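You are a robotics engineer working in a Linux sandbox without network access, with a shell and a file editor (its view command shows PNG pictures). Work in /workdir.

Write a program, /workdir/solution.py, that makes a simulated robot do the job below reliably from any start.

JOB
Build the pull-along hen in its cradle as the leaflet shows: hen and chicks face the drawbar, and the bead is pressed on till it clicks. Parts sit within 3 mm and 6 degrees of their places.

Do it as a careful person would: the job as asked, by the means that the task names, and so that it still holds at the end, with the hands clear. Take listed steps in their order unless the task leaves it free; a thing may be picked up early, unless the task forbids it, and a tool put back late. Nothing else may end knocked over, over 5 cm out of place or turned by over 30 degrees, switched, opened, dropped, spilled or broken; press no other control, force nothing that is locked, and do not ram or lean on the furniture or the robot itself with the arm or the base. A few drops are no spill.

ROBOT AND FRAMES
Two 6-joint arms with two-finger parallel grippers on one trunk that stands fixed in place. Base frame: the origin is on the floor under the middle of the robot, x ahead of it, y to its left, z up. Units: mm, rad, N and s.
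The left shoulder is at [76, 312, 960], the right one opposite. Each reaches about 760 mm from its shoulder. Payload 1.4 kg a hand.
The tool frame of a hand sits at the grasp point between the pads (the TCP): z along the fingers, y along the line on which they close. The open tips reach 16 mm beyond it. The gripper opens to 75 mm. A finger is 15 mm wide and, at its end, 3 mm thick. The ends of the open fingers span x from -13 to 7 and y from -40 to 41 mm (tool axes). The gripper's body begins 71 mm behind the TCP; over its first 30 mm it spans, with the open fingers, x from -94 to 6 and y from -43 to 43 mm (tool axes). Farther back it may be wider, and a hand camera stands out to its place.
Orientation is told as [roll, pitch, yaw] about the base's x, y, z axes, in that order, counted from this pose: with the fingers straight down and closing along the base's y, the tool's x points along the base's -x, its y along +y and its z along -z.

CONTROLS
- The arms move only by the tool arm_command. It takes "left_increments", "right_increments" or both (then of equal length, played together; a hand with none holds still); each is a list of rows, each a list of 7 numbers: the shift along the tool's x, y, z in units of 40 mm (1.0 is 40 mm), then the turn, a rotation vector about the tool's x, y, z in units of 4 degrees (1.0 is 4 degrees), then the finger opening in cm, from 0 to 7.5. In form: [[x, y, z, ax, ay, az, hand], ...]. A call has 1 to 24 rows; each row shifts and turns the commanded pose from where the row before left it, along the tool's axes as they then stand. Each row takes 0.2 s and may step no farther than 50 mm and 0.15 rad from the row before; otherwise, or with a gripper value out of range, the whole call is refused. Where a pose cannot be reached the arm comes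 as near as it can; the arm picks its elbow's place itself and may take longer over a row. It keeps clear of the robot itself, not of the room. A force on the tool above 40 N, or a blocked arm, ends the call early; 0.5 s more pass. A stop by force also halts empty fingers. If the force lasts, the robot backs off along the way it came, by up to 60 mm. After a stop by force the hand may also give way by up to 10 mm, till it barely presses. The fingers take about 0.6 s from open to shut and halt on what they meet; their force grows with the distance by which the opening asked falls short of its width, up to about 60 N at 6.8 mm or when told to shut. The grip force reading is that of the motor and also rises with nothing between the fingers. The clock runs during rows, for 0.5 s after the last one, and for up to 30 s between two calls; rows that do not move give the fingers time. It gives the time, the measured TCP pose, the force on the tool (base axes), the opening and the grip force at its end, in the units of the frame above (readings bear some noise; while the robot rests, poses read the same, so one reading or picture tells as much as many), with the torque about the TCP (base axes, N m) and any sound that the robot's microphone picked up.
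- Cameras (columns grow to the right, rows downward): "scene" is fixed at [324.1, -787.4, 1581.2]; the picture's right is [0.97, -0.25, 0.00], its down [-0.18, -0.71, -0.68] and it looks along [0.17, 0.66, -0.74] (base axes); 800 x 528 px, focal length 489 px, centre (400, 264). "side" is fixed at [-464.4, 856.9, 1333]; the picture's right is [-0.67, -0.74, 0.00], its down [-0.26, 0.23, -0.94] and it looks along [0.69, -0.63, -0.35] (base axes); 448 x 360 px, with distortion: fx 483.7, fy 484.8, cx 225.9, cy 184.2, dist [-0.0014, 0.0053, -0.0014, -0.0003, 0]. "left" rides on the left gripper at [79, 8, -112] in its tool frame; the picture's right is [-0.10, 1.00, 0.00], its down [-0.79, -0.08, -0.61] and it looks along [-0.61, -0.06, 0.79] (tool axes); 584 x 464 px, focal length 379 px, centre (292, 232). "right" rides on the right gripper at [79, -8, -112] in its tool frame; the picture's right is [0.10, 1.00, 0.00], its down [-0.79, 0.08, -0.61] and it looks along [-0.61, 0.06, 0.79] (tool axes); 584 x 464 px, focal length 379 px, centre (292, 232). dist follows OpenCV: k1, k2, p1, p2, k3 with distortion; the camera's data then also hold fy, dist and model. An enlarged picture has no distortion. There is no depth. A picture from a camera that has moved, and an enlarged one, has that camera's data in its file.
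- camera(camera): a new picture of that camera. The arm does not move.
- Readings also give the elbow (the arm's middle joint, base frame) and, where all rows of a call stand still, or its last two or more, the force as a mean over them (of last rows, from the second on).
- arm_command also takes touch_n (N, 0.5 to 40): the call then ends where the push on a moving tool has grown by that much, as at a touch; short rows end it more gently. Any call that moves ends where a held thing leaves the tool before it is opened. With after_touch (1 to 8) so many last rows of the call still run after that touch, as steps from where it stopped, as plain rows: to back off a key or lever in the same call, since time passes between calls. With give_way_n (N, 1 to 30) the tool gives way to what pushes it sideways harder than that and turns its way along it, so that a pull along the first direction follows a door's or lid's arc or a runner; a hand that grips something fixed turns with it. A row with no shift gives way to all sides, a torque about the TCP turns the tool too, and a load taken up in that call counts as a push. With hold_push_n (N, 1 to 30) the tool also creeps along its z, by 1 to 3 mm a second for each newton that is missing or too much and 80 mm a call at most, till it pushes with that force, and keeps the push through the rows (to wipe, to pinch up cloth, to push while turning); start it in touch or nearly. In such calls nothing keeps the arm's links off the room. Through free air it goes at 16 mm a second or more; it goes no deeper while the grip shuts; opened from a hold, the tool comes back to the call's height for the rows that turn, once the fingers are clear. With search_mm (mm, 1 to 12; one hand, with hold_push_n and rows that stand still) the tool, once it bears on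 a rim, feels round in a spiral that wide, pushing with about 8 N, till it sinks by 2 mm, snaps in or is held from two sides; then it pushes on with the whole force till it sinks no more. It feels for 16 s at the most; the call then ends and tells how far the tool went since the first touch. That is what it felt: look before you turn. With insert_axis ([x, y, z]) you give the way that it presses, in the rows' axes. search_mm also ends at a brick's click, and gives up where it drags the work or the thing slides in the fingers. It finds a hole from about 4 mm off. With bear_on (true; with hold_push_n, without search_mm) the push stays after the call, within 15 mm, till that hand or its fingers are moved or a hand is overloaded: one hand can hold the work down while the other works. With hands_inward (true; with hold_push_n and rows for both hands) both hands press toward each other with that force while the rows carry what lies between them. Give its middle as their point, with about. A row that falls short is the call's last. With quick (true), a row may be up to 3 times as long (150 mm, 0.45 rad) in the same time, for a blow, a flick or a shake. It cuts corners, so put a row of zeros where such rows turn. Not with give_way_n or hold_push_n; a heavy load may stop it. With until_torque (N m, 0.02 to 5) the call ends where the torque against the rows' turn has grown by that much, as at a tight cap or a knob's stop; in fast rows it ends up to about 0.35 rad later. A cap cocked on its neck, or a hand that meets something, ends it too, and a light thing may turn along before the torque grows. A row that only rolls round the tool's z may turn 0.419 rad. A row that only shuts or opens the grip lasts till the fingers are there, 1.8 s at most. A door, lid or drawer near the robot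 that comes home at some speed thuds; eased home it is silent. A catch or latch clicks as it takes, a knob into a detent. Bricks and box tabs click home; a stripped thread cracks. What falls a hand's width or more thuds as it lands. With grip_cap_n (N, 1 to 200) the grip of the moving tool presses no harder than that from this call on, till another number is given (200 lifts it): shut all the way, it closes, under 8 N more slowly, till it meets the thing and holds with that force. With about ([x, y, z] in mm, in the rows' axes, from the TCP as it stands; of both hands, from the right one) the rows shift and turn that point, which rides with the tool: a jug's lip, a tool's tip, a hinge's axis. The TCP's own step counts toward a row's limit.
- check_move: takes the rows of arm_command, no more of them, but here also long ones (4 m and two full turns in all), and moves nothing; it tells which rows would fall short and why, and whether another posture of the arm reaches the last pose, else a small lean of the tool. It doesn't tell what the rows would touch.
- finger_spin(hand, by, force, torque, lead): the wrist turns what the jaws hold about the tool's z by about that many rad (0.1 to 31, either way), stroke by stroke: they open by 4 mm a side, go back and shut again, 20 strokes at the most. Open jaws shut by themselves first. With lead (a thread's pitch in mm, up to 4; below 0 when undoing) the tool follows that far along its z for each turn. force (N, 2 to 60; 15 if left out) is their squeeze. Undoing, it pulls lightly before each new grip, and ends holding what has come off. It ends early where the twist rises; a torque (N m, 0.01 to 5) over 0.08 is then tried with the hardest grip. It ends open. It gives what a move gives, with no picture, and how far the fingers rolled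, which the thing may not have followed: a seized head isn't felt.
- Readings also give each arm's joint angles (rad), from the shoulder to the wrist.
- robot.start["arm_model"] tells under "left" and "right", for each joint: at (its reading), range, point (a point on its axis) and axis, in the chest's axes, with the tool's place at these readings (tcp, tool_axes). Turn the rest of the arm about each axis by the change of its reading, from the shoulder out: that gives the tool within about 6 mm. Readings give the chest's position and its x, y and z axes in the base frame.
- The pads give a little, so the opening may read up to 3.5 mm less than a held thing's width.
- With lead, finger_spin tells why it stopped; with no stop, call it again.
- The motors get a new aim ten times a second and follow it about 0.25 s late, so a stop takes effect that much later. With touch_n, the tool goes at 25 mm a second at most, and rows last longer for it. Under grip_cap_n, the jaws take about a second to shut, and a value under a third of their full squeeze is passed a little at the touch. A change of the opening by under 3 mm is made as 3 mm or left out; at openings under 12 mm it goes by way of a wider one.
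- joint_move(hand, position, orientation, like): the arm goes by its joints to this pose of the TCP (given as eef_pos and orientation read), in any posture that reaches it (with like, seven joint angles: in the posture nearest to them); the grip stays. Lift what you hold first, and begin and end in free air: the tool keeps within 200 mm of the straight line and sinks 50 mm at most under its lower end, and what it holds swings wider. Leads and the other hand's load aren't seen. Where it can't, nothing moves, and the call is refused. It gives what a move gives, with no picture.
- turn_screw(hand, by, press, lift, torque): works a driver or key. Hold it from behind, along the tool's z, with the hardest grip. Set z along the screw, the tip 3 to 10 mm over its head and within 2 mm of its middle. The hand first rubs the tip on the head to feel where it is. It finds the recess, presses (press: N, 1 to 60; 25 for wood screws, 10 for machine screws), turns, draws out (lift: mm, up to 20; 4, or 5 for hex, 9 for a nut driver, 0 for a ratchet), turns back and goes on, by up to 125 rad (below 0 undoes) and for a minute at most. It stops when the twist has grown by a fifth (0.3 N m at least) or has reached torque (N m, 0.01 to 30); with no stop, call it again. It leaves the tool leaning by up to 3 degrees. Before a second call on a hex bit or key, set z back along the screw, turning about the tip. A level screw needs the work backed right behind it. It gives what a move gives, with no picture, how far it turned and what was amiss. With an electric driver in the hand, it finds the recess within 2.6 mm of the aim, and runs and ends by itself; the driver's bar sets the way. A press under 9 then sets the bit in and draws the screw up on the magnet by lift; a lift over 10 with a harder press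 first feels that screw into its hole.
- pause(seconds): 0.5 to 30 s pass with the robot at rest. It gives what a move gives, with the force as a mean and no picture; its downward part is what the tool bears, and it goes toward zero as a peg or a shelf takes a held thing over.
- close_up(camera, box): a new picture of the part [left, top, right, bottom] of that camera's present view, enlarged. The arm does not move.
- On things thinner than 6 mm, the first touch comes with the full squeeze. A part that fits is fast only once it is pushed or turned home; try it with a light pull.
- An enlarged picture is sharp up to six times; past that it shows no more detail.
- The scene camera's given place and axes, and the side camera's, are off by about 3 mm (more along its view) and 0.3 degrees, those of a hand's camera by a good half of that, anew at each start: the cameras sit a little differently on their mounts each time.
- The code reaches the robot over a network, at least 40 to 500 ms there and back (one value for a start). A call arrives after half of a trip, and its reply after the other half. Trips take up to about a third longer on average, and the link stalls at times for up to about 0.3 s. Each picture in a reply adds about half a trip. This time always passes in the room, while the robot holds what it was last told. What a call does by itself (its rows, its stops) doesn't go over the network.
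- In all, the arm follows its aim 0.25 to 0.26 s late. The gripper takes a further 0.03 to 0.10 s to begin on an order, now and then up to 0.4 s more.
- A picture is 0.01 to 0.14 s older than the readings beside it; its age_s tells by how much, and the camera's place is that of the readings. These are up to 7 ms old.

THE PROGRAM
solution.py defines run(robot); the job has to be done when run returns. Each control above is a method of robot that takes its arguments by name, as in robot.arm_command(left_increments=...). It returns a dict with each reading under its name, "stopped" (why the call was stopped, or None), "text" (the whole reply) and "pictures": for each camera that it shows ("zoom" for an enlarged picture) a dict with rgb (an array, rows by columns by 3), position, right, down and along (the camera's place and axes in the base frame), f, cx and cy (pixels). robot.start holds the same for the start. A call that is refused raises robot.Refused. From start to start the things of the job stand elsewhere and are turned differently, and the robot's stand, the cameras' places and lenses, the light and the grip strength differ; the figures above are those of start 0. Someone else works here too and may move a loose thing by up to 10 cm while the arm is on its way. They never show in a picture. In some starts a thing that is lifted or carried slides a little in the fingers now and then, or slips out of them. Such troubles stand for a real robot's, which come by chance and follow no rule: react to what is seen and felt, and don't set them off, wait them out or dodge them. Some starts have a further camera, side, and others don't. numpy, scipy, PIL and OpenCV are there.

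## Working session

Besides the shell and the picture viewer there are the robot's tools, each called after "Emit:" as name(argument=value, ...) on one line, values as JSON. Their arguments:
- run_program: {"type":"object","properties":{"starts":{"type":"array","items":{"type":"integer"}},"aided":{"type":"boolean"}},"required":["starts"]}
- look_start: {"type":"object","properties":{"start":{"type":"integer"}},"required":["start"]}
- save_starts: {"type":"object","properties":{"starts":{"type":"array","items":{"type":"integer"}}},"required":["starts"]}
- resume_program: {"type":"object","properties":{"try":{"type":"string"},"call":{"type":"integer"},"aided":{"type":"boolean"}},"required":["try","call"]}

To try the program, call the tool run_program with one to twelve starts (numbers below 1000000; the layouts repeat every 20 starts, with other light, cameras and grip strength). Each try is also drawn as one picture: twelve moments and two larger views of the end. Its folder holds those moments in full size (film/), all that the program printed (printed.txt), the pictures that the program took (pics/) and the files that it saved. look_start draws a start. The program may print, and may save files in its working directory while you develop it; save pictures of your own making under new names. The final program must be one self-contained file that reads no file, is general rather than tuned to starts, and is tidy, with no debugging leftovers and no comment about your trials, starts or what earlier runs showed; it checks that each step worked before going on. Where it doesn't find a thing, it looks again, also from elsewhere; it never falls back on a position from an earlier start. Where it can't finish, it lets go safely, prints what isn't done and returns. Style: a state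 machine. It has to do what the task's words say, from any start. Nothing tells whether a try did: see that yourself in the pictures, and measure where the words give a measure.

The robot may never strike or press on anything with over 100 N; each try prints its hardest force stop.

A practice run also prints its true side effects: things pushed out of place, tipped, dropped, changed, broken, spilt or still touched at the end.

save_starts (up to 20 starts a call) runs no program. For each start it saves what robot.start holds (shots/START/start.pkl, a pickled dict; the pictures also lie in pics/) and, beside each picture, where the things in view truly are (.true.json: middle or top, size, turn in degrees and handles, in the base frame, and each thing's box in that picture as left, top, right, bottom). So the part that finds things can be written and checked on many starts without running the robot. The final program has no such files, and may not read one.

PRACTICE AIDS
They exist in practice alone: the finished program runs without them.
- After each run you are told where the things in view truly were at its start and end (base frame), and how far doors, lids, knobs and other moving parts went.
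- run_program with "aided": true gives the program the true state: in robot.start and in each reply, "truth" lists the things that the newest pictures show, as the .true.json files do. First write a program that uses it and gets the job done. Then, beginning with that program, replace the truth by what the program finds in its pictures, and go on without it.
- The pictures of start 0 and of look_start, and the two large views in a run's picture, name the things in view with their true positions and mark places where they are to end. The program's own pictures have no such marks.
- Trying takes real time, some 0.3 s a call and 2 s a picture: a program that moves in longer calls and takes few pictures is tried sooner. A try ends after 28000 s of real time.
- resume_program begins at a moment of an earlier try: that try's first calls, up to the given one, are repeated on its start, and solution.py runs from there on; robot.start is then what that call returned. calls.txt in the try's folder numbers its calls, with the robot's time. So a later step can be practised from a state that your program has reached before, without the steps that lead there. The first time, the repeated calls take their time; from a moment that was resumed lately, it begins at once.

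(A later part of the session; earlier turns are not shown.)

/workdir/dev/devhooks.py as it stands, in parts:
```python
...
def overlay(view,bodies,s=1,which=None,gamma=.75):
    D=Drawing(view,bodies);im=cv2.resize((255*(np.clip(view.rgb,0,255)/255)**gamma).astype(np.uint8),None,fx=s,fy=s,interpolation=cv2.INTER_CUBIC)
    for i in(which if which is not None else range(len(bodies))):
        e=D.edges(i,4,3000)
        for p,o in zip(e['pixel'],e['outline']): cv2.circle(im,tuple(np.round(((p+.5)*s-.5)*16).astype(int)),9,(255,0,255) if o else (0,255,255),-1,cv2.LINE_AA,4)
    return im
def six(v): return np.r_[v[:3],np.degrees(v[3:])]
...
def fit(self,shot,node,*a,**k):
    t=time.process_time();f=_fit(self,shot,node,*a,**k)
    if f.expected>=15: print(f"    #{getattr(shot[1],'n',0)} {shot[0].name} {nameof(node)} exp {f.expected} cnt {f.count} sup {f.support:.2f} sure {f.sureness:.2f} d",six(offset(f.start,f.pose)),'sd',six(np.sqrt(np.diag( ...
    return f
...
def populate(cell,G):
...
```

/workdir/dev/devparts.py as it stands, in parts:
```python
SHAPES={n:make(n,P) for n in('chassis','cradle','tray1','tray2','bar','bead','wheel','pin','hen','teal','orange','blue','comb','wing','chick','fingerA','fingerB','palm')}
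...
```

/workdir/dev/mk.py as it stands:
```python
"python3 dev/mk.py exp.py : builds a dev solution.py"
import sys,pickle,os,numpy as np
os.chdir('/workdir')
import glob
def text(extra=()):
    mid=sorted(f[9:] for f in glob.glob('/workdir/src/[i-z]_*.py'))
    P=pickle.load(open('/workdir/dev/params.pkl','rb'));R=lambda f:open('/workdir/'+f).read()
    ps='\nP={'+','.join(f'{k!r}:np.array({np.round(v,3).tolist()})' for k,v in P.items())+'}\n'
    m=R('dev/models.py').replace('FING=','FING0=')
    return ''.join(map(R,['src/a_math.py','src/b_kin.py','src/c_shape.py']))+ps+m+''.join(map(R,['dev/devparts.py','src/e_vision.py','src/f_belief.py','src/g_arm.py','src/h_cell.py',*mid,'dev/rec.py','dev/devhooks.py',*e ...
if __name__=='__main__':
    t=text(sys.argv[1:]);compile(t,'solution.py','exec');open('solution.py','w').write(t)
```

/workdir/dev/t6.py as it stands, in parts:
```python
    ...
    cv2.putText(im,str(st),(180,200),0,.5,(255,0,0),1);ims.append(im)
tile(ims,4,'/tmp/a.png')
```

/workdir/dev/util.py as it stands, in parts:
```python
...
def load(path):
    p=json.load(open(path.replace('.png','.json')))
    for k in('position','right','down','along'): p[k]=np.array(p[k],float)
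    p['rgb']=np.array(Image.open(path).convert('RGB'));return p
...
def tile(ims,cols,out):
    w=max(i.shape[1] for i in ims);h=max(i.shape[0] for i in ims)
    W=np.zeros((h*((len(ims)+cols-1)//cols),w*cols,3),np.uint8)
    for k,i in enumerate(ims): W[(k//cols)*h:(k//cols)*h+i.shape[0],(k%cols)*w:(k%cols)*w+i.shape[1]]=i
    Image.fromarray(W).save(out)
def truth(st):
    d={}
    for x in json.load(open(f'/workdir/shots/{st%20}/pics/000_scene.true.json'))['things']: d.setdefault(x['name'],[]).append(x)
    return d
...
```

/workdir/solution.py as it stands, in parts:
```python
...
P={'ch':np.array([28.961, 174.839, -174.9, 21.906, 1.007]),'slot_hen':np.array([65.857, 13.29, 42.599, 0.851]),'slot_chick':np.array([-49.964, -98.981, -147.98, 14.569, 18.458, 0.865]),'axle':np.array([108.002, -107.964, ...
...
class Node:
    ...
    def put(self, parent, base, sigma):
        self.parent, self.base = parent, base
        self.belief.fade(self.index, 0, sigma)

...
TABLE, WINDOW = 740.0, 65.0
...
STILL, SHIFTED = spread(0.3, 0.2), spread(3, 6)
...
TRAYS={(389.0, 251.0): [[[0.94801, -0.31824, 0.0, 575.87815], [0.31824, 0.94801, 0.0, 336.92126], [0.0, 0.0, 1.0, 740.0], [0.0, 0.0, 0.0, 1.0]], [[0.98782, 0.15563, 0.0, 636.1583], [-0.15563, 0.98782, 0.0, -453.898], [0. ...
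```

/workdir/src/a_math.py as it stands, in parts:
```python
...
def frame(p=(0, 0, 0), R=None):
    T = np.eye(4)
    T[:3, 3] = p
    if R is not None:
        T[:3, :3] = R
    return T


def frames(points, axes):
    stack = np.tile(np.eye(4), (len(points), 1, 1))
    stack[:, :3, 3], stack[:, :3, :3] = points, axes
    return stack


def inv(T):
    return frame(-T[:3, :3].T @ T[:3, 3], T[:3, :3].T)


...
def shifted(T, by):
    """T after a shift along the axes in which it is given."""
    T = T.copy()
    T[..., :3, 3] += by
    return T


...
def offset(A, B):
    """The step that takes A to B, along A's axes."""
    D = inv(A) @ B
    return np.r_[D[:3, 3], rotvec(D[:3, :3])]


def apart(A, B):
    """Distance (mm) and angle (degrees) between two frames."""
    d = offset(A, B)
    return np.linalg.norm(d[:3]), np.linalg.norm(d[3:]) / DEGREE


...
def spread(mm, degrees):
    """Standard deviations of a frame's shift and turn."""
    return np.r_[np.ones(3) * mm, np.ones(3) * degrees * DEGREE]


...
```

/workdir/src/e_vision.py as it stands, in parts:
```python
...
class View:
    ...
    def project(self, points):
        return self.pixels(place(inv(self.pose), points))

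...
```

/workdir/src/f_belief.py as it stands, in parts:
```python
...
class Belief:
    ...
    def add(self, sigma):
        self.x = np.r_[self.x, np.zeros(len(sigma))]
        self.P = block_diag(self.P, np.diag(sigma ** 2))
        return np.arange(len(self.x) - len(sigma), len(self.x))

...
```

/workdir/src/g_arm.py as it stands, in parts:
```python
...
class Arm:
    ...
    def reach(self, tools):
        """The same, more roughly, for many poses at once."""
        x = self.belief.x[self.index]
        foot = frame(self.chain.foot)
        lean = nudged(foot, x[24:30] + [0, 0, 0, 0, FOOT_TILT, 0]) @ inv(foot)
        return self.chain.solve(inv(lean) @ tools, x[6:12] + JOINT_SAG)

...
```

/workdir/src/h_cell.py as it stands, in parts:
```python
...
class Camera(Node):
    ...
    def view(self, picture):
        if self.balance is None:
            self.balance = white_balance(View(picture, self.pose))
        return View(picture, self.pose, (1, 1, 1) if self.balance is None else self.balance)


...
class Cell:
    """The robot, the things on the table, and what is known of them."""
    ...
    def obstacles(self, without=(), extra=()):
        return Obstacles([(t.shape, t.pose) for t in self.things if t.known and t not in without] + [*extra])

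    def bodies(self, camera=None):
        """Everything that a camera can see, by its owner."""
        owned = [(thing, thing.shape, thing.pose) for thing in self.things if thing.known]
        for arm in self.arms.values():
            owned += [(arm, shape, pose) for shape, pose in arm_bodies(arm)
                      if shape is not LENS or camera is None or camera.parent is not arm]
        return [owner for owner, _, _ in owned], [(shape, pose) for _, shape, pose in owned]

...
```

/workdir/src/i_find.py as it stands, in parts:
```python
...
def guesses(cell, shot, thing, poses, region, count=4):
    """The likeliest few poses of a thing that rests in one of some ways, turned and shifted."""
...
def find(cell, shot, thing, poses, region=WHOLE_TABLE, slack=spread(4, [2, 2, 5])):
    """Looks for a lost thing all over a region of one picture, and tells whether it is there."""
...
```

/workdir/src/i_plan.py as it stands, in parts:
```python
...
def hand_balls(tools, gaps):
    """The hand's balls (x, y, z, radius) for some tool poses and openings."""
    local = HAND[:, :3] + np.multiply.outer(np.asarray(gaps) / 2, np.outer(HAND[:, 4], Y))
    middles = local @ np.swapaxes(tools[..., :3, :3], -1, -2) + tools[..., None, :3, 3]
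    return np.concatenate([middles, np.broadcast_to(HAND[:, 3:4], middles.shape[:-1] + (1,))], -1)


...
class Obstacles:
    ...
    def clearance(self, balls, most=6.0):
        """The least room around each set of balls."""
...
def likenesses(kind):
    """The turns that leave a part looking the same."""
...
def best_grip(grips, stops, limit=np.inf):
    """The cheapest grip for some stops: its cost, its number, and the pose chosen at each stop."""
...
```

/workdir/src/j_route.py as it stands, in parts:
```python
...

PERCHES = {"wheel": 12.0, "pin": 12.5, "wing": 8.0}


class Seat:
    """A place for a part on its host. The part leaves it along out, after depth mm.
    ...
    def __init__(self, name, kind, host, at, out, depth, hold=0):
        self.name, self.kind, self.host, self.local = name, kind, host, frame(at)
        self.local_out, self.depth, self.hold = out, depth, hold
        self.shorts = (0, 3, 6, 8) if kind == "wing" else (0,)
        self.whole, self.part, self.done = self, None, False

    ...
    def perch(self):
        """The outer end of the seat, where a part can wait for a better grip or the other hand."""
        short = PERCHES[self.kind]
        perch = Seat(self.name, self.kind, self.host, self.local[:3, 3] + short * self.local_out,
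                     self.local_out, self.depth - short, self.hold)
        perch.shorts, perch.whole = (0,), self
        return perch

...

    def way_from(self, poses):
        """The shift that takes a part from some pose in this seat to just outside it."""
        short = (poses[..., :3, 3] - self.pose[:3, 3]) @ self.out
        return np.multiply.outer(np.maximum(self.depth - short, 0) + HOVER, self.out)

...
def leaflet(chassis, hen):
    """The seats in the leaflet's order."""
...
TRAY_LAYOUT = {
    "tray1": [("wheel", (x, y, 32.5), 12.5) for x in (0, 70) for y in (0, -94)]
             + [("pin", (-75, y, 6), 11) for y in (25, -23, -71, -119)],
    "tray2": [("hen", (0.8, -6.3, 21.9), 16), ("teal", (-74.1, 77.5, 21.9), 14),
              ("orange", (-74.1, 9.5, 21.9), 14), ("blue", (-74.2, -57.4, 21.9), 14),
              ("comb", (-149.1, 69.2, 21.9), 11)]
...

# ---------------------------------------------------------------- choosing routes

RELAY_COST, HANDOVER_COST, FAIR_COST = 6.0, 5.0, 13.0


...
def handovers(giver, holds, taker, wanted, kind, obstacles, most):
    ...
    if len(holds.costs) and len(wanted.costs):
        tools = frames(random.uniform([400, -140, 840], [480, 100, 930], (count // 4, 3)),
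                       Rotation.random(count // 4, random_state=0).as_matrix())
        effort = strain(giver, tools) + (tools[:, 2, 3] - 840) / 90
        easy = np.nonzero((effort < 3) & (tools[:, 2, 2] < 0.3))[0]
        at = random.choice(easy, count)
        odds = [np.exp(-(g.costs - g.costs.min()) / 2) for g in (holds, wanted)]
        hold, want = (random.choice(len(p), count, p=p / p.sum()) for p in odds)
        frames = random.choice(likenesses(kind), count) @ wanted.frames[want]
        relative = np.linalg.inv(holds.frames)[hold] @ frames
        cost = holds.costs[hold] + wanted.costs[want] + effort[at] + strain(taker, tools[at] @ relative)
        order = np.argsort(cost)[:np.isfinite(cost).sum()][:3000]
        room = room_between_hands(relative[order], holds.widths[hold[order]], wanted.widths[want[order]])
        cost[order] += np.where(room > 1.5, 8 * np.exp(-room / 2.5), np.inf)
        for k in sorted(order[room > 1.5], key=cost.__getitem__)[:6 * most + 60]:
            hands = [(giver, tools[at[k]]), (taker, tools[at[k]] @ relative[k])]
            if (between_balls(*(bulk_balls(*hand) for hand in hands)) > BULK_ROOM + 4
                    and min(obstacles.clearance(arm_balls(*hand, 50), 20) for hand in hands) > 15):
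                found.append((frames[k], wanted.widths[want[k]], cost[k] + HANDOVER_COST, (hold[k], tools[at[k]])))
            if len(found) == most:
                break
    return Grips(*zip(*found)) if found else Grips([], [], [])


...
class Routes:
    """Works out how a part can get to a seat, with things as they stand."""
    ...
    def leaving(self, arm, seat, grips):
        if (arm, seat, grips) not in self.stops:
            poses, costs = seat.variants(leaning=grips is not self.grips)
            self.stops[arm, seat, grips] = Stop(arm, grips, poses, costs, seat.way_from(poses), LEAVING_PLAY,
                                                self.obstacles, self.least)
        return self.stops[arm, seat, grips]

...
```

```bash
cd /workdir && cat dev/devhooks.py dev/rec.py dev/fake.py dev/plantest.py dev/lib.py dev/l dev/show.py; cat dev/exp9.py
```

```text
import sys,pickle,time,os
np.set_printoptions(precision=2,suppress=True,linewidth=220)
def overlay(view,bodies,s=1,which=None,gamma=.75):
    D=Drawing(view,bodies);im=cv2.resize((255*(np.clip(view.rgb,0,255)/255)**gamma).astype(np.uint8),None,fx=s,fy=s,interpolation=cv2.INTER_CUBIC)
    for i in(which if which is not None else range(len(bodies))):
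        e=D.edges(i,4,3000)
        for p,o in zip(e['pixel'],e['outline']): cv2.circle(im,tuple(np.round(((p+.5)*s-.5)*16).astype(int)),9,(255,0,255) if o else (0,255,255),-1,cv2.LINE_AA,4)
    return im
def six(v): return np.r_[v[:3],np.degrees(v[3:])]
DEV=dict(n=0,shots=[],save=True,tag='')
def nameof(n): return getattr(n,'kind',None) or getattr(n,'side',None) or getattr(n,'name','?')
_snap=Cell.snap
def _flush(cell):
    for (cam,view),n,tag,st in DEV.pop('last',[]):
        view.pose=cam.pose if st==[a.read.tobytes() for a in cell.arms.values()] else view.pose
        owners,bodies=cell.bodies(cam)
        DEV['shots'].append(dict(n=n,cam=cam.name,pose=view.pose,balance=cam.balance,tag=tag,bodies=[(nameof(o),next((k for k,v in SHAPES.items() if v is s),None),T) for o,(s,T) in zip(owners,bodies)],
            arms={h:dict(pose=a.pose,read=a.read,gap=a.gap) for h,a in cell.arms.items()}))
def snap(self,name,*zoom):
    shot=_snap(self,name,*zoom);DEV['n']+=1;DEV['cell']=self;shot[1].n=DEV['n']
    DEV.setdefault('last',[]).append((shot,DEV['n'],DEV['tag'],[a.read.tobytes() for a in self.arms.values()]));return shot
Cell.snap=snap
_send=Arm._send
def send(self,rows,**kw):
    if 'cell' in DEV: _flush(DEV['cell'])
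    _send(self,rows,**kw)
    tx=self.robot.log[-1][2]['text']
    for l in tx.split('\n'):
        if any(w in l.lower() for w in('sound','click','thud','heard','short','reach')): print('    SAID',l[:200])
Arm._send=send
_fit=Cell.fit
def fit(self,shot,node,*a,**k):
    t=time.process_time();f=_fit(self,shot,node,*a,**k)
    if f.expected>=15: print(f"    #{getattr(shot[1],'n',0)} {shot[0].name} {nameof(node)} exp {f.expected} cnt {f.count} sup {f.support:.2f} sure {f.sureness:.2f} d",six(offset(f.start,f.pose)),'sd',six(np.sqrt(np.diag(np.linalg.inv(f.information+f.prior))))[:3],'wide' if a else '')
    return f
Cell.fit=fit
def devrun(body):
    def run(robot):
        out=sys.stdout;sys.stdout=open('log.txt','w',buffering=1);robot=Recorder(robot)
        try: body(robot)
        except BaseException:
            import traceback;traceback.print_exc(file=sys.stdout);print(traceback.format_exc()[-600:],file=out)
        finally:
            if 'cell' in DEV: _flush(DEV['cell'])
            robot.save();pickle.dump(DEV['shots'],open('shots.pkl','wb'));sys.stdout=out
    return run
def truth_frames(robot):
    d={}
    tr=robot.start['truth'];tr=tr['things'] if isinstance(tr,dict) else tr
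    for x in tr: d.setdefault(x['name'],[]).append(x)
    return d
def populate(cell,G):
    flat=on_table
    cell.chassis=cell.add('chassis',None,frame([550.2,-100.1,796.7]),flat(.5,.2));cell.add('cradle',None,frame([550.2,-100.1,796.7]),flat(.5,.2))
    cell.trays={n:cell.add(n,None,np.array(g),flat(.7,.4)) for n,g in zip(TRAY_LAYOUT,G)};cell.parts={}
    for n,tray in cell.trays.items():
        for kind,at,depth in TRAY_LAYOUT[n]:
            s=Seat('tray',kind,tray,at,Z,depth);s.part=cell.add(kind,tray,s.local,spread(.5,1.5));s.part.seat=s;cell.parts.setdefault(kind,[]).append(s.part)
    cell.parts['bar']=[cell.add('bar',None,np.array(G[2]),flat(1,1))]
    cell.parts['bead']=[cell.add('bead',None,frame([*G[3],740]),flat(6,.01))]
def ori(pitch=0,yaw=0,lean=0):
    return turn(Z,yaw)@turn(Y,-pitch)@turn(X,lean)@HAND_DOWN
def jgo(a,goal,**kw):
    q1,room=a.solve(goal)
    if room<0: print('   OUT OF REACH',room)
    n=int(np.ceil(max(np.abs(q1-a.q).max()/.1,1)))
    a.drive([a.chain.tool(a.q+(q1-a.q)*k/n) for k in range(1,n+1)],pace=40)
class _CP(pickle.Pickler):
    def persistent_id(self,o):
        if isinstance(o,Recorder): return 'robot'
        if isinstance(o,Shape): return 'shape:'+next(k for k,v in SHAPES.items() if v is o)
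        if isinstance(o,type) and globals().get(o.__name__) is o: return 'class:'+o.__name__
        if isinstance(o,View): return 'view:'+repr((o.f,o.centre.tolist(),o.width,o.height))
def checkpoint(job,name):
    robot=job.cell.robot;n=DEV.get('base',0)+len(robot.log)-1
    os.makedirs('ck',exist_ok=True);_CP(open(f'ck/{n}.pkl','wb')).dump(job);print('CHECKPOINT',n,name)
def restore(robot,run,n):
    class U(pickle.Unpickler):
        def persistent_load(self,p):
            if p=='robot': return robot
            k,v=p.split(':',1)
            if k=='view':
                f,c,w,h=eval(v);return View(dict(rgb=np.zeros((h,w,3)),f=f,cx=c[0]+.5,cy=c[1]+.5),np.eye(4))
            return SHAPES[v] if k=='shape' else globals()[v]
    job=U(open(f'/workdir/runs/{run}/ck/{n}.pkl','rb')).load();DEV['base']=n
    for a in job.cell.arms.values():
        if 'left_eef_pos' in robot.start: a.note(robot.start)
    return job


class Recorder:
    """dev only: logs all calls"""
    def __init__(self, robot):
        self.robot = robot; self.start = robot.start; self.Refused = robot.Refused; self.log = []; self.npic = 0; self.tag = ''
        self.log.append(('start', {}, self.strip(robot.start), '', 0))
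    def strip(self, r):
        o = {k: v for k, v in r.items() if k != 'pictures'}
        o['pictures'] = {c: {k: v for k, v in p.items() if k != 'rgb'} for c, p in r.get('pictures', {}).items()}
        return o
    def __getattr__(self, name):
        def call(**kw):
            import time; t0 = time.time(); r = getattr(self.robot, name)(**kw); r['wall'] = time.time() - t0; r['clock'] = time.time()
            if r.get('pictures'): self.npic += 1
            self.log.append((name, kw, self.strip(r), self.tag, self.npic))
            return r
        return call
    def save(self):
        import pickle
        pickle.dump(self.log, open('calls.pkl', 'wb'))
"offline dry run: perfect robot, no pictures"
from lib import *
exec(open('/workdir/dev/'+sys.argv[1]).read())
class Fake:
    class Refused(Exception): pass
    def __init__(s,st):
        s.start=pickle.load(open(f'/workdir/shots/{st}/start.pkl','rb'));s.start['truth']=json.load(open(f'/workdir/shots/{st}/pics/000_scene.true.json'))['things']
        s.r={k:v for k,v in s.start.items() if k!='pictures'};s.r['stopped']=None;s.r['text']='';s.rows=0
    def arm_command(s,**k):
        for h in('left','right'):
            rows=k.get(h+'_increments')
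            if not rows: continue
            T=frame(s.r[h+'_eef_pos'],Rotation.from_euler('xyz',s.r[h+'_orientation']).as_matrix()@HAND_DOWN)
            for r in rows:
                d=np.array(r[:6])*ROW_UNITS;assert np.linalg.norm(d[:3])<=50 and np.linalg.norm(d[3:])<=.15;T=nudged(T,d);s.rows+=1
            s.r[h+'_eef_pos']=T[:3,3];s.r[h+'_orientation']=Rotation.from_matrix(T[:3,:3]@HAND_DOWN).as_euler('xyz')
            if rows[-1][6]>0: s.r[h+'_finger_gap']=rows[-1][6]*10
            elif 'grip_cap_n' in k: s.r[h+'_finger_gap']=JOB.move.width-1.7
        return dict(s.r)
Cell.look=lambda s,n,nodes,*z:[True]*len(nodes)
for st in sys.argv[2:]:
    f=Fake(int(st));JOB=Job(Recorder(f));JOB.run();print('rows',f.rows)
from lib import *
class Fake:
    def __init__(s,st): s.start=pickle.load(open(f'/workdir/shots/{st}/start.pkl','rb'))
V='-v' in sys.argv
for st in [int(a) for a in sys.argv[1:] if a[0]!='-']:
    cell=Cell(Fake(st));populate(cell,TRAYS[tuple(truth(st)['walnut drawbar'][0]['centre'][:2])]);T0=time.time()
    seats=leaflet(cell.chassis,cell.parts['hen'][0]);done=[];line=[]
    for seat in seats:
        part=None;word='';c0=None
        for step in range(9):
            t=time.time();best=Move()
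            relays=[s for s in seats if s.kind==seat.kind and s.part is None and s is not seat]
            for p in ([part] if part else [p for p in cell.parts[seat.kind] if p not in done]):
                m=Routes(cell,p,.4).first_move(seat,relays,best.cost)
                if m.cost<best.cost: best,who=m,p
            c0=c0 or best.cost
            if not best.arm:
                word+='!!';part=part or next(p for p in cell.parts[seat.kind] if p not in done);best=Move(0,cell.arms['left'],seat=seat,pose=np.eye(4));who=part
            part=who;a=best.arm
            if best.grip is not None:
                T=part.pose@best.grip if best.meeting is None else best.meeting@part.local@best.grip
                word+=a.side[0].upper();a.gap=best.width-1.5;part.put(a,inv(best.grip),spread(.1,.1))
                if part.seat: part.seat.part=None
                part.seat=None;what='take' if best.meeting is None else 'pass'
            else:
                T=best.seat.pose@best.pose@inv(part.local);sh=np.linalg.norm(best.pose[:3,3]);what=f'put {best.seat.name} short {sh:.0f}';word+='.' if sh<2 else f'({sh:.0f})'
                part.put(best.seat.host,best.seat.local@frame(R=best.pose[:3,:3]) if seat.kind!='bar' else seat.local,spread(.1,.1));part.seat=best.seat;best.seat.part=part
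            if V: print(f'{seat.name:22s} {a.side:5s} {what} cost {best.cost:4.1f} w {a.gap+1.5:4.1f} at',T[:3,3].round(),'dir',T[:3,2],f'{time.time()-t:.1f}s')
            if seat.part: break
        done.append(seat.part);line.append(f'{word}{c0:.0f}')
    print(st,' '.join(line),f'{time.time()-T0:.0f}s',flush=True)
"offline: loads the dev program's code (without experiment) and gives access to a run's shots"
import sys,os;sys.path.insert(0,'/workdir/dev')
from util import *
import mk
exec(mk.text())
def shots(run):
    "list of dicts: n, cam, view (View with estimated pose), bodies [(owner, shape name, pose)], arms"
    S=pickle.load(open(f'/workdir/runs/{run}/shots.pkl','rb'));F=[c['file'] for c in calls(run) if c['file']];out={}
    for s in S:
        s['file']=F[s['n']-1];out[s['n']]=s
    return out
def view_of(s): return View(load(s['file']),s['pose'],(1,1,1) if s['balance'] is None else s['balance'])
def bodies_of(s): return [(SHAPES[n],T) for o,n,T in s['bodies'] if n]
#!/bin/sh
grep -v -E '^    #|^== ' /workdir/runs/$1*/log.txt | sed -E "s/ +/ /g; s/\[ /[/g; s/ \]/]/g; s/stopped None \[\]//; s/'hold_push_n': //; s/([0-9]\.[0-9])[0-9]+/\1/g; s/-?0\.0?([] ])/0\1/g" | cut -c1-${2:-260}
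"python3 show.py run out cols scale n[:u0,v0,u1,v1][r] ... ; r = raw"
from lib import *
run,out,cols,s=sys.argv[1],sys.argv[2],int(sys.argv[3]),float(sys.argv[4]);S=shots(run);ims=[]
for a in sys.argv[5:]:
    raw=a.endswith('r');a=a.rstrip('r').split(':');sh=S[int(a[0])];v=view_of(sh)
    im=overlay(v,bodies_of(sh),s,[] if raw else None)
    if a[1:]:
        u0,v0,u1,v1=[int(float(x)*s) for x in a[1].split(',')];im=im[v0:v1,u0:u1].copy()
    cv2.putText(im,f"{a[0]} {sh['cam']}",(4,14),0,.5,(255,255,0),1);ims.append(im)
tile(ims,cols,out)
def state(a,label,target):
    r=a.robot.log[-1][2];W=np.r_[r[a.side+'_ft_force'],r[a.side+'_moment']];p,ax,T=a.chain.joints(a.q);J=np.vstack([np.cross(ax,T[:3,3]-p).T/1000,ax.T])
    dq=np.degrees(a.chain.solve(a.aim)[0]-a.q) if a.aim is not None else 0
    print('  ',label,'miss',a.miss(target,FINGERTIP),'rot',np.degrees(rotvec(a.pose[:3,:3]@target[:3,:3].T)),'F',W[:3],'dq',dq,'tau',J.T@W)
def body(robot):
    job=restore(robot,'017_start3',128);cell=job.cell
    for h in('left','right'): cell.arms[h].spread_to(75);cell.look([h],[cell.arms[h]])
    a=cell.arms['right'];a.spread_to(0)
    for y,R in((-125,ori(15,12)),(-125,ori(45,12)),(-125,ori(25,12,25)),(-75,ori(30,-50))):
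        T=frame(place(cell.chassis.pose,[-15,y,0])-R@FINGERTIP,R);print('POSE',y,T[:3,2],a.solve(T)[1])
        travel(cell,a,shifted(T,25*Z));a.settle(shifted(T,5*Z),FINGERTIP,within=1,tries=3);a.go(T,pace=3,pressing=True);state(a,0,T)
        try:
            for F in(7,14,21,27): a.press(T,-F*Z,FINGERTIP);state(a,F,T)
            b=a.other;b.go(shifted(b.pose,10*Z));state(a,'other moved',T);b.spread_to(70);b.spread_to(75);state(a,'other grip',T)
        except Setback as e: print(e)
        a.relax();state(a,'relax',T);a.go(shifted(T,25*Z),pace=8);state(a,'up',shifted(T,25*Z))
run=devrun(body)
```

```bash
cd /workdir && python3 - <<'E'
import re
s=open('src/j_route.py').read()
s=s.replace("""        frames = random.choice(likenesses(kind), count) @ wanted.frames[want]
        relative = np.linalg.inv(holds.frames)[hold] @ frames""","""        grips = random.choice(likenesses(kind), count) @ wanted.frames[want]
        relative = np.linalg.inv(holds.frames)[hold] @ grips""").replace("found.append((frames[k], wanted","found.append((grips[k], wanted")
open('src/j_route.py','w').write(s)
s=open('dev/devhooks.py').read()
s=s.replace("""    cell.chassis=cell.add('chassis',None,frame([550.2,-100.1,796.7]),flat(.5,.2));cell.add('cradle',None,frame([550.2,-100.1,796.7]),flat(.5,.2))""",
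"""    cell.chassis=cell.add('chassis',cell.add('cradle',None,frame([550.2,-100.1,796.7]),flat(.5,.2)),np.eye(4),spread([.7,.7,.05],[.02,.02,.15]))""")
open('dev/devhooks.py','w').write(s)
s=open('dev/plantest.py').read()
s=s.replace("relays=[s for s in seats if s.kind==seat.kind and s.part is None and s is not seat]","relays=[s.perch for s in seats if s.kind==seat.kind and s.kind in PERCHES and s.part is None and s.perch.part is None]")
s=s.replace("word+='.' if sh<2 else f'({sh:.0f})'","word+='p' if best.seat is not seat else '.' if sh<2 else f'({sh:.0f})'")
open('dev/plantest.py','w').write(s)
E
cd dev && cat util.py | head -60; python3 plantest.py 3 -v
```

```text
import json,glob,pickle,numpy as np,cv2
from PIL import Image
np.set_printoptions(precision=2,suppress=True,linewidth=200)
NAMES=['ch0','ch1','ch2','ch3','hen','bar','fa','fb','wa','wb','ca','cb','wh','pin']
def load(path):
    p=json.load(open(path.replace('.png','.json')))
    for k in('position','right','down','along'): p[k]=np.array(p[k],float)
    p['rgb']=np.array(Image.open(path).convert('RGB'));return p
def zoom(st,n): return load(sorted(glob.glob(f'/workdir/runs/006_start{st}/pics/*_zoom.png'))[NAMES.index(n)])
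def proj(p,P):
    q=np.asarray(P,float)-p['position'];z=q@p['along']
    return np.stack([p['cx']+p['f']*(q@p['right'])/z,p['cy']+p['f']*(q@p['down'])/z],-1)
def back(p,uv,O,n):
    uv=np.atleast_2d(uv);d=np.outer((uv[:,0]-p['cx'])/p['f'],p['right'])+np.outer((uv[:,1]-p['cy'])/p['f'],p['down'])+p['along']
    t=((np.asarray(O)-p['position'])@n)/(d@n);return p['position']+d*t[:,None]
def rect(p,O,a,b,ar,br,s=6,grid=10,gamma=.8):
    A=np.arange(ar[0],ar[1],1/s);B=np.arange(br[1],br[0],-1/s)
    P=np.asarray(O)+A[None,:,None]*np.asarray(a)+B[:,None,None]*np.asarray(b)
    uv=(proj(p,P)-.5).astype(np.float32)
    im=cv2.remap(p['rgb'],uv[...,0],uv[...,1],cv2.INTER_CUBIC)
    im=(255*(im/255.)**gamma).astype(np.uint8);o=im.copy()
    for x in range(int(np.ceil(ar[0]/grid))*grid,int(ar[1])+1,grid):
        u=int(round((x-ar[0])*s));cv2.line(o,(u,0),(u,im.shape[0]),(0,255,255),1)
    for y in range(int(np.ceil(br[0]/grid))*grid,int(br[1])+1,grid):
        v=int(round((br[1]-y)*s));cv2.line(o,(0,v),(im.shape[1],v),(0,255,255),1)
    im=cv2.addWeighted(im,.72,o,.28,0)
    for x in range(int(np.ceil(ar[0]/grid))*grid,int(ar[1])+1,grid): cv2.putText(im,str(x),(int((x-ar[0])*s)+2,12),0,.38,(255,255,0),1)
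    for y in range(int(np.ceil(br[0]/grid))*grid,int(br[1])+1,grid): cv2.putText(im,str(y),(2,int((br[1]-y)*s)-2),0,.38,(255,255,0),1)
    return im
def tile(ims,cols,out):
    w=max(i.shape[1] for i in ims);h=max(i.shape[0] for i in ims)
    W=np.zeros((h*((len(ims)+cols-1)//cols),w*cols,3),np.uint8)
    for k,i in enumerate(ims): W[(k//cols)*h:(k//cols)*h+i.shape[0],(k%cols)*w:(k%cols)*w+i.shape[1]]=i
    Image.fromarray(W).save(out)
def truth(st):
    d={}
    for x in json.load(open(f'/workdir/shots/{st%20}/pics/000_scene.true.json'))['things']: d.setdefault(x['name'],[]).append(x)
    return d
def Rz(a):
    a=np.radians(a);return np.array([[np.cos(a),-np.sin(a),0],[np.sin(a),np.cos(a),0],[0,0,1]])
import sys;sys.path.insert(0,'/workdir/src')
def calls(run):
    "list of (name, kw, reply, tag, picture-with-rgb or None)"
    log=pickle.load(open(f'/workdir/runs/{run}/calls.pkl','rb'));files=[f for f in sorted(glob.glob(f'/workdir/runs/{run}/pics/*.png'),key=lambda f:int(f.split('/')[-1].split('_')[0])) if not f.split('/')[-1].startswith('000')]
    out=[];k=len(files)-sum(l[0] in('camera','close_up') for l in log);last=None
    for name,kw,r,tag,n in log:
        if 'left_eef_pos' in r: last=r
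        f=None
        if name in('camera','close_up'): f=files[k];k+=1
        out.append(dict(name=name,kw=kw,r=r,state=last,tag=tag,file=f))
    return out
rear right wheel       left  take cost 10.0 w 56.0 at [541. 226. 780.] dir [ 0.2  -0.07 -0.98] 7.5s
rear right wheel       left  put front left wheel short 0 cost  9.3 w 56.0 at [490.   9. 793.] dir [ 0.21 -0.2  -0.96] 1.7s
rear right wheel       right take cost  3.6 w 56.0 at [494.   6. 797.] dir [ 0.45  0.19 -0.87] 0.6s
rear right wheel       right put rear right wheel short 0 cost  2.3 w 56.0 at [ 589. -208.  797.] dir [ 0.45  0.   -0.89] 0.1s
rear left wheel        left  take cost  2.6 w 56.0 at [569. 315. 776.] dir [ 0.82 -0.28 -0.5 ] 1.6s
rear left wheel        left  put rear left wheel short 0 cost  1.4 w 56.0 at [ 500. -205.  787.] dir [ 0.87 -0.43 -0.25] 0.1s
front right wheel      left  take cost  8.7 w 56.0 at [609. 202. 786.] dir [ 0.63 -0.22 -0.74] 2.1s
front right wheel      left  put front right wheel short 0 cost  6.5 w 56.0 at [587.   8. 800.] dir [ 0.67  0.   -0.74] 0.1s
front left wheel       left  take cost  1.4 w 56.0 at [636. 292. 778.] dir [ 0.52 -0.18 -0.84] 0.5s
front left wheel       left  put front left wheel short 0 cost  0.4 w 56.0 at [501.   8. 792.] dir [ 0.54 -0.   -0.84] 0.1s
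rear right linchpin    left  take cost 10.9 w 13.0 at [479. 270. 781.] dir [ 0.36 -0.04 -0.93] 3.1s
rear right linchpin    left  put front left linchpin short 0 cost 10.2 w 13.0 at [485.   8. 822.] dir [ 0.36 -0.   -0.93] 0.5s
rear right linchpin    right take cost  4.1 w 13.0 at [485.   6. 827.] dir [ 0.33  0.15 -0.93] 0.3s
rear right linchpin    right put rear right linchpin short 0 cost  2.5 w 13.0 at [ 607. -208.  815.] dir [ 0.36 -0.   -0.93] 0.0s
rear left linchpin     right take cost  2.3 w 13.0 at [463. 217. 782.] dir [ 0.47  0.62 -0.63] 0.6s
rear left linchpin     right put rear left linchpin short 0 cost  0.7 w 13.0 at [ 480. -208.  811.] dir [ 0.78 -0.   -0.63] 0.1s
front right linchpin   left  put front right linchpin short 0 cost  0.0 w 13.0 at [686. -17. 769.] dir [0. 0. 1.] 2.7s
front left linchpin    left  take cost  2.0 w 13.0 at [494. 315. 786.] dir [ 0.41  0.04 -0.91] 0.3s
front left linchpin    left  put front left linchpin short 0 cost  0.6 w 13.0 at [484.   8. 814.] dir [ 0.41  0.   -0.91] 0.1s
drawbar                left  take cost  4.3 w 25.2 at [363. 305. 760.] dir [ 0.18 -0.31 -0.93] 1.2s
drawbar                left  put drawbar short 0 cost  0.8 w 25.2 at [550.  90. 816.] dir [ 0.   -0.36 -0.93] 0.0s
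bead                   left  take cost  2.5 w 22.4 at [458. 108. 761.] dir [ 0.33 -0.15 -0.93] 0.6s
bead                   left  put bead short 0 cost  1.1 w 22.4 at [546.  57. 826.] dir [ 0.33 -0.15 -0.93] 0.1s
hen                    right take cost  3.5 w 33.0 at [ 657. -485.  816.] dir [ 0.68 -0.18 -0.71] 1.5s
hen                    right put hen short 0 cost  0.5 w 33.0 at [523. -29. 851.] dir [ 0.71  0.   -0.71] 0.0s
right wing             right take cost 16.3 w 10.0 at [ 535. -467.  783.] dir [ 0.01  0.05 -1.  ] 5.2s
right wing             left  pass cost 14.8 w 34.1 at [ 394. -105.  844.] dir [ 0.64 -0.45 -0.62] 2.2s
right wing             left  put right wing short 8 cost  6.1 w 34.1 at [575. -12. 845.] dir [ 0.05 -0.96 -0.26] 0.0s
left wing              right take cost 14.0 w 10.0 at [ 521. -521.  786.] dir [ 0.03  0.1  -0.99] 2.1s
left wing              left  pass cost 20.4 w 10.0 at [405. -12. 846.] dir [ 0.13 -0.94 -0.31] 3.1s
left wing              right pass cost 11.9 w 59.4 at [ 461. -145.  848.] dir [-0.08  0.33 -0.94] 1.5s
left wing              right put left wing short 0 cost  2.3 w 59.4 at [521. -29. 851.] dir [ 1.   -0.01 -0.05] 0.0s
blue feather           right take cost  3.3 w 21.1 at [ 585. -543.  793.] dir [ 0.76  0.42 -0.5 ] 0.5s
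blue feather           right put blue feather short 0 cost  0.7 w 21.1 at [543. -91. 906.] dir [ 0.63  0.6  -0.5 ] 0.0s
orange feather         right take cost 18.3 w 21.2 at [ 606. -472.  803.] dir [ 0.56  0.18 -0.81] 2.0s
orange feather         left  pass cost 16.7 w  9.8 at [458.  78. 886.] dir [-0.16 -0.7  -0.69] 1.5s
orange feather         right pass cost  8.6 w  9.8 at [454.  -2. 858.] dir [ 0.54  0.81 -0.2 ] 0.7s
orange feather         right put orange feather short 0 cost  1.4 w  9.8 at [550. -73. 921.] dir [ 0.    0.78 -0.63] 0.0s
teal feather           right take cost 20.3 w 21.1 at [ 626. -397.  806.] dir [ 0.44 -0.11 -0.89] 1.9s
teal feather           left  pass cost 18.8 w  9.8 at [429.  27. 845.] dir [-0.05 -0.57 -0.82] 1.4s
teal feather           right pass cost 11.2 w  9.8 at [381. -24. 876.] dir [ 0.53  0.81 -0.25] 0.5s
teal feather           right put teal feather short 0 cost  3.3 w  9.8 at [550. -46. 921.] dir [ 0.    0.78 -0.63] 0.0s
comb                   right take cost  6.2 w 38.1 at [ 549. -383.  779.] dir [ 0.65 -0.17 -0.74] 0.2s
comb                   right put comb short 0 cost  0.8 w 38.1 at [542.   4. 936.] dir [ 0.67  0.   -0.74] 0.0s
first chick            right take cost  1.0 w 14.2 at [ 455. -496.  804.] dir [ 0.06  0.25 -0.97] 0.6s
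first chick            right put first chick short 0 cost  0.6 w 14.2 at [ 550. -142.  839.] dir [ 0.    0.26 -0.97] 0.0s
second chick           right take cost  0.9 w 14.2 at [ 472. -430.  804.] dir [ 0.05  0.2  -0.98] 0.2s
second chick           right put second chick short 0 cost  0.6 w 14.2 at [ 550. -191.  839.] dir [ 0.    0.21 -0.98] 0.0s
third chick            right take cost  1.0 w 14.2 at [ 489. -364.  804.] dir [ 0.04  0.15 -0.99] 0.1s
third chick            right put third chick short 0 cost  0.6 w 14.2 at [ 550. -239.  839.] dir [ 0.    0.16 -0.99] 0.0s
3 LpR.10 L.3 L.9 L.1 LpR.11 R.2 !!.inf L.2 L.4 L.3 R.3 RL(8)16 RLR.14 R.3 RLR.18 RLR.20 R.6 R.1 R.1 R.1 49s
```

```bash
cd /workdir/dev && cat > t7.py <<'E'
from lib import *
class Fake:
    def __init__(s,st): s.start=pickle.load(open(f'/workdir/shots/{st}/start.pkl','rb'))
st=3
cell=Cell(Fake(st));populate(cell,TRAYS[tuple(truth(st)['walnut drawbar'][0]['centre'][:2])])
seats=leaflet(cell.chassis,cell.parts['hen'][0])
for s,p in zip(seats[:4],cell.parts['wheel']): p.put(s.host,s.local,STILL)
part=cell.parts['pin'][0]
print(SHAPES['pin'].points.min(0),SHAPES['pin'].points.max(0),P['pin'],P['wheel'],P['axle'])
for least in(.4,-1,-2.5):
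  R=Routes(cell,part,least)
  for seat in seats[4:8]:
    for short in(0,2,4,6):
      seat.shorts=(short,);R.stops={}
      o=[]
      for a in cell.arms.values():
        stop=R.leaving(a,seat,R.grips);c,g,k=best_grip(R.grips,[stop])
        if g is None: o.append('-');continue
        T=stop.poses[k[0]]@R.grips.frames[g];o.append(f'{a.side} {c:.1f} dir {T[:3,2]} close {T[:3,1]} room {a.reach(T)[1]:.0f} clr {R.obstacles.clearance(hand_balls(T[None],np.array([20.])))[0]:.1f}')
      if seat.name.startswith('front right') or (short==0 and least>0): print(least,seat.name,short,*o)
E
python3 t7.py
```

```text
[-6.49 -6.49  0.  ] [ 6.49  6.49 34.23] [ 6.49 19.19 34.23  2.02  3.01  0.95  0.99] [28.    6.96  1.99 14.07 12.02  0.3   8.52  1.25] [ 108.   -107.96  -10.91    8.01   72.88    1.88   61.2     3.3 ]
0.4 rear right linchpin 0 - right 3.6 dir [ 0.36 -0.   -0.93] close [0. 1. 0.] room 17 clr 2.8
0.4 rear left linchpin 0 left 2.5 dir [ 0.87 -0.19 -0.45] close [0.21 0.98 0.  ] room 33 clr 3.7 right 1.9 dir [ 0.41  0.   -0.91] close [0. 1. 0.] room 128 clr 3.6
0.4 front right linchpin 0 - -
0.4 front right linchpin 2 - -
0.4 front right linchpin 4 left 7.8 dir [ 0.63  0.   -0.78] close [0. 1. 0.] room 16 clr 2.1 right 8.9 dir [ 0.67  0.   -0.74] close [0. 1. 0.] room 18 clr 1.6
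0.4 front right linchpin 6 left 6.4 dir [ 0.67 -0.   -0.74] close [0. 1. 0.] room 27 clr 2.8 right 6.9 dir [ 0.67  0.   -0.74] close [0. 1. 0.] room 18 clr 2.8
0.4 front left linchpin 0 left 1.7 dir [ 0.45  0.   -0.89] close [0. 1. 0.] room 70 clr 4.9 right 1.7 dir [ 0.45  0.   -0.89] close [0. 1. 0.] room 60 clr 4.9
-1 front right linchpin 0 left 13.7 dir [ 0.59  0.   -0.81] close [0. 1. 0.] room 6 clr 0.2 -
-1 front right linchpin 2 left 10.4 dir [ 0.63  0.   -0.78] close [0. 1. 0.] room 16 clr 0.9 right 12.1 dir [ 0.63  0.   -0.78] close [0. 1. 0.] room 8 clr 0.9
-1 front right linchpin 4 left 7.8 dir [ 0.63  0.   -0.78] close [0. 1. 0.] room 16 clr 2.1 right 8.9 dir [ 0.67  0.   -0.74] close [0. 1. 0.] room 18 clr 1.6
-1 front right linchpin 6 left 6.4 dir [ 0.67 -0.   -0.74] close [0. 1. 0.] room 27 clr 2.8 right 6.9 dir [ 0.67  0.   -0.74] close [0. 1. 0.] room 18 clr 2.8
-2.5 front right linchpin 0 left 13.7 dir [ 0.59  0.   -0.81] close [0. 1. 0.] room 6 clr 0.2 right 17.1 dir [ 0.63  0.   -0.78] close [0. 1. 0.] room 8 clr -0.2
-2.5 front right linchpin 2 left 10.4 dir [ 0.63  0.   -0.78] close [0. 1. 0.] room 16 clr 0.9 right 12.1 dir [ 0.63  0.   -0.78] close [0. 1. 0.] room 8 clr 0.9
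-2.5 front right linchpin 4 left 7.8 dir [ 0.63  0.   -0.78] close [0. 1. 0.] room 16 clr 2.1 right 8.9 dir [ 0.67  0.   -0.74] close [0. 1. 0.] room 18 clr 1.6
-2.5 front right linchpin 6 left 6.4 dir [ 0.67 -0.   -0.74] close [0. 1. 0.] room 27 clr 2.8 right 6.9 dir [ 0.67  0.   -0.74] close [0. 1. 0.] room 18 clr 2.8
```

```bash
cd /workdir && python3 - <<'E'
s=open('src/j_route.py').read()
s=s.replace("""PERCHES = {"wheel": 12.0, "pin": 12.5, "wing": 8.0}
""","""PERCHES = {"wheel": 12.0, "pin": 12.5, "wing": 8.0}
SHORTS = {"pin": (0, 4, 6, 8), "wing": (0, 3, 6, 8)}
""").replace("""(0, 3, 6, 8) if kind == "wing" else (0,)""","SHORTS.get(kind, (0,))")
open('src/j_route.py','w').write(s)
E
cd dev && (OMP_NUM_THREADS=1 python3 plantest.py $(seq 0 19) > /tmp/plan_all.txt 2>&1 &) ; ls ../shots/3 ../shots/3/pics; python3 -c "
import json;d=json.load(open('../shots/3/pics/000_scene.true.json'));print(d['things'][0]);print([t['name'] for t in d['things']])"
```

```text
../shots/3:
pics
start.pkl

../shots/3/pics:
000_left.json
000_left.png
000_left.true.json
000_right.json
000_right.png
000_right.true.json
000_scene.json
000_scene.png
000_scene.true.json
000_side.json
000_side.png
000_side.true.json
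{'name': 'red wheel', 'centre': [578.0, 312.0, 773.0], 'size': [54.0, 24.0, 54.0], 'yaw': -109.0, 'tilt': 0, 'foot_top_z': [746.0, 800.0], 'box': [229, 393, 264, 422]}
['red wheel', 'walnut linchpin', 'red wheel', 'walnut linchpin', 'red wheel', 'walnut linchpin', 'red wheel', 'walnut linchpin', 'walnut drawbar', 'wooden hen', 'walnut wing', 'walnut wing', 'red comb', 'teal tail feather', 'orange tail feather', 'blue tail feather']
```

View /workdir/shots/3/pics/000_scene.png

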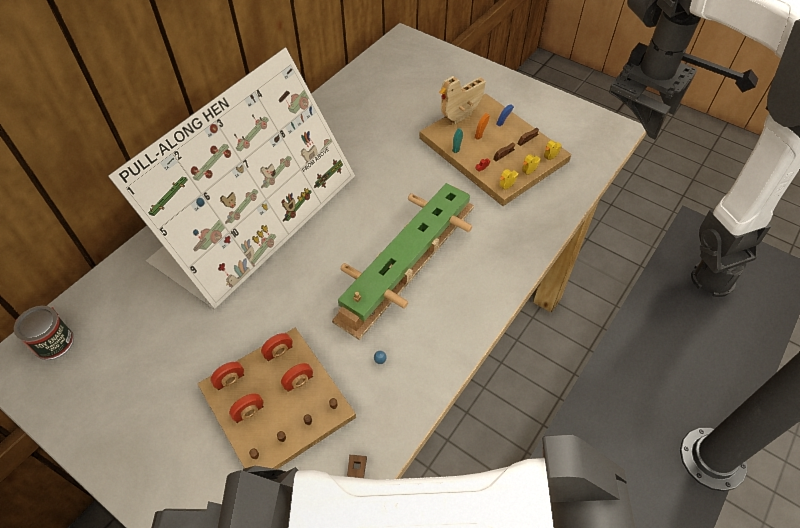

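```bash
cd /workdir && cat >> src/j_route.py <<'E'
E
python3 - <<'E'
s=open('/workdir/src/j_route.py').read()
s=s.replace('''

# ---------------------------------------------------------------- choosing routes
''','''CHASSIS_TOP, IN_SLOT = 796.7, spread(0.5, 1.5)


def unpack(cell):
    """Enters the kit's things in the cell, not yet found, and gives the leaflet's seats."""
    cradle = cell.add("cradle", None, frame(CHASSIS_TOP * Z), STILL)
    cell.chassis = cell.add("chassis", cradle, frame(), spread([0.7, 0.7, 0.05], [0.02, 0.02, 0.15]))
    for name, layout in TRAY_LAYOUT.items():
        tray = cell.add(name, None, frame(TABLE * Z), STILL)
        for kind, at, depth in layout:
            Seat("tray", kind, tray, at, Z, depth).receive(cell.add(kind, tray, frame(), IN_SLOT), IN_SLOT)
    for kind in ("bar", "bead"):
        cell.add(kind, None, frame(TABLE * Z), STILL)
    for thing in cell.things:
        thing.found = thing.parent is not None
    return leaflet(cell.chassis, next(thing for thing in cell.things if thing.kind == "hen"))


# ---------------------------------------------------------------- choosing routes
''')
s=s.replace('''    def way_from(self, poses):''','''    def receive(self, part, play, short=0.0):
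        part.put(self.host, shifted(self.local, short * self.local_out), play)
        part.seat, self.part = self, part

    def way_from(self, poses):''')
open('/workdir/src/j_route.py','w').write(s)
E
cd dev && cat > findtest.py <<'E'
from lib import *
class Fake:
    def __init__(s,st): s.start=pickle.load(open(f'/workdir/shots/{st}/start.pkl','rb'))
for st in [int(a) for a in sys.argv[1:] if a[0]!='-']:
    r=Fake(st);cell=Cell(r);unpack(cell);G=TRAYS[tuple(truth(st)['walnut drawbar'][0]['centre'][:2])]
    true=dict(cradle=frame([550.2,-100.1,796.7]),tray1=np.array(G[0]),tray2=np.array(G[1]),bar=np.array(G[2]),bead=frame([*G[3],740]))
    cam=cell.cameras['scene'];shot=(cam,cam.view(r.start['pictures']['scene']));line=[]
    so=sys.stdout
    for t in cell.things:
        if t.parent is None:
            t0=time.time()
            if '-v' not in sys.argv: sys.stdout=open('/dev/null','w')
            ok=find(cell,shot,t,[t.base]);sys.stdout=so
            d=apart(true[t.kind],t.pose)
            line.append(f'{t.kind} '+(f'{d[0]:.1f}mm {d[1]:.1f}deg' if ok else 'NO')+f' {time.time()-t0:.1f}s')
    print(st,' | '.join(line),flush=True)
E
python3 findtest.py 3 -v
```

```text
    #0 scene cradle exp 130 cnt 124 sup 0.93 sure 0.93 d [-0.06  3.31  1.93 -0.09  0.25 -0.03] sd [1.3  1.72 2.96] wide
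    #0 scene cradle exp 128 cnt 131 sup 1.00 sure 1.00 d [ 5.36 -2.49  3.47  0.29 -0.21  0.05] sd [1.26 1.71 2.9 ] wide
    #0 scene cradle exp 108 cnt 79 sup 0.59 sure 0.59 d [-8.05 -2.83  3.14 -0.45 -1.33  5.29] sd [1.62 1.75 3.04] wide
    #0 scene cradle exp 123 cnt 46 sup 0.38 sure 0.27 d [-0.    1.28  0.81  0.52  0.17  1.94] sd [1.85 2.15 3.  ] wide
    #0 scene tray1 exp 156 cnt 46 sup 0.58 sure 0.74 d [ 1.49  7.28 -1.97 -1.89 -0.34  1.05] sd [0.81 1.56 3.59] wide
    #0 scene tray1 exp 128 cnt 41 sup 0.51 sure 0.74 d [ 5.04 -5.5  -3.21 -0.01 -0.16 -9.3 ] sd [1.82 1.2  3.39] wide
    #0 scene tray1 exp 102 cnt 25 sup 0.26 sure 0.33 d [ 0.71 -0.05 -0.07 -0.32 -0.38  2.29] sd [1.68 2.86 2.98] wide
    #0 scene tray1 exp 116 cnt 30 sup 0.48 sure 0.61 d [ 3.04 -8.    2.77  0.2  -0.6   1.62] sd [2.17 1.82 3.56] wide
    #0 scene tray2 exp 255 cnt 60 sup 1.00 sure 1.00 d [ 2.31 -1.27  1.43  0.12  0.32  0.37] sd [1.92 2.19 2.52] wide
    #0 scene tray2 exp 259 cnt 60 sup 1.00 sure 1.00 d [-0.93 10.56 -6.87 -0.22 -0.09  5.37] sd [1.93 2.21 2.56] wide
    #0 scene tray2 exp 242 cnt 60 sup 1.00 sure 1.00 d [  4.55 -12.39  10.54   0.62   0.87  -9.66] sd [2.03 2.31 2.54] wide
3 cradle 3.0mm 0.1deg 0.3s | tray1 NO 0.6s | tray2 2.7mm 0.0deg 0.7s | bar NO 0.2s | bead NO 0.1s
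```

```bash
cd /workdir/dev && cat > t8.py <<'E'
from lib import *
class Fake:
    def __init__(s,st): s.start=pickle.load(open(f'/workdir/shots/{st}/start.pkl','rb'))
st=int(sys.argv[1]);kind=sys.argv[2]
r=Fake(st);cell=Cell(r);unpack(cell);G=TRAYS[tuple(truth(st)['walnut drawbar'][0]['centre'][:2])]
true=dict(cradle=frame([550.2,-100.1,796.7]),tray1=np.array(G[0]),tray2=np.array(G[1]),bar=np.array(G[2]),bead=frame([*G[3],740]))
cam=cell.cameras['scene'];shot=(cam,cam.view(r.start['pictures']['scene']));t=next(t for t in cell.things if t.kind==kind)
gs=guesses(cell,shot,t,[t.base],WHOLE_TABLE);ims=[]
c=shot[1].project(true[kind][:3,3]).astype(int)
for g in [true[kind]]+gs[:2]:
    print(six(offset(true[kind],g)));t.found=True;t.put(None,g,np.zeros(6));f=cell.fit(shot,t,spread(4,[2,2,5]),blind=True);t.put(None,f.pose,np.zeros(6))
    im=overlay(shot[1],cell.bodies(cam)[1],2);im=cv2.copyMakeBorder(im,200,200,200,200,0);ims.append(im[2*c[1]:2*c[1]+400,2*c[0]:2*c[0]+400])
tile(ims,3,'/tmp/a.png')
E
python3 t8.py 3 tray1; cat /tmp/plan_all.txt
```

```text
[0. 0. 0. 0. 0. 0.]
    #0 scene tray1 exp 143 cnt 66 sup 1.00 sure 1.00 d [-0.66  0.93 -0.22  0.08 -0.02  0.09] sd [1.48 0.44 3.12] wide
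[-43.39 -48.16   0.     0.     0.    88.96]
    #0 scene tray1 exp 154 cnt 47 sup 0.59 sure 0.73 d [ 2.01  6.5  -1.54 -2.02 -0.31  1.07] sd [0.81 1.54 3.59] wide
[   3.59 -101.81   -0.     -0.     -0.   -166.04]
    #0 scene tray1 exp 135 cnt 24 sup 0.38 sure 0.76 d [ 4.03 -1.08 -2.28 -0.11 -0.3  -5.49] sd [2.   1.62 3.54] wide
0 LpR.10 L.3 L.9 L.1 R(8)9 L.3 L(8)6 L.2 L.4 L.3 R.3 RL(8)16 RL.14 R.3 RLR.18 RLR.21 R.5 R.1 R.1 R.1 53s
```

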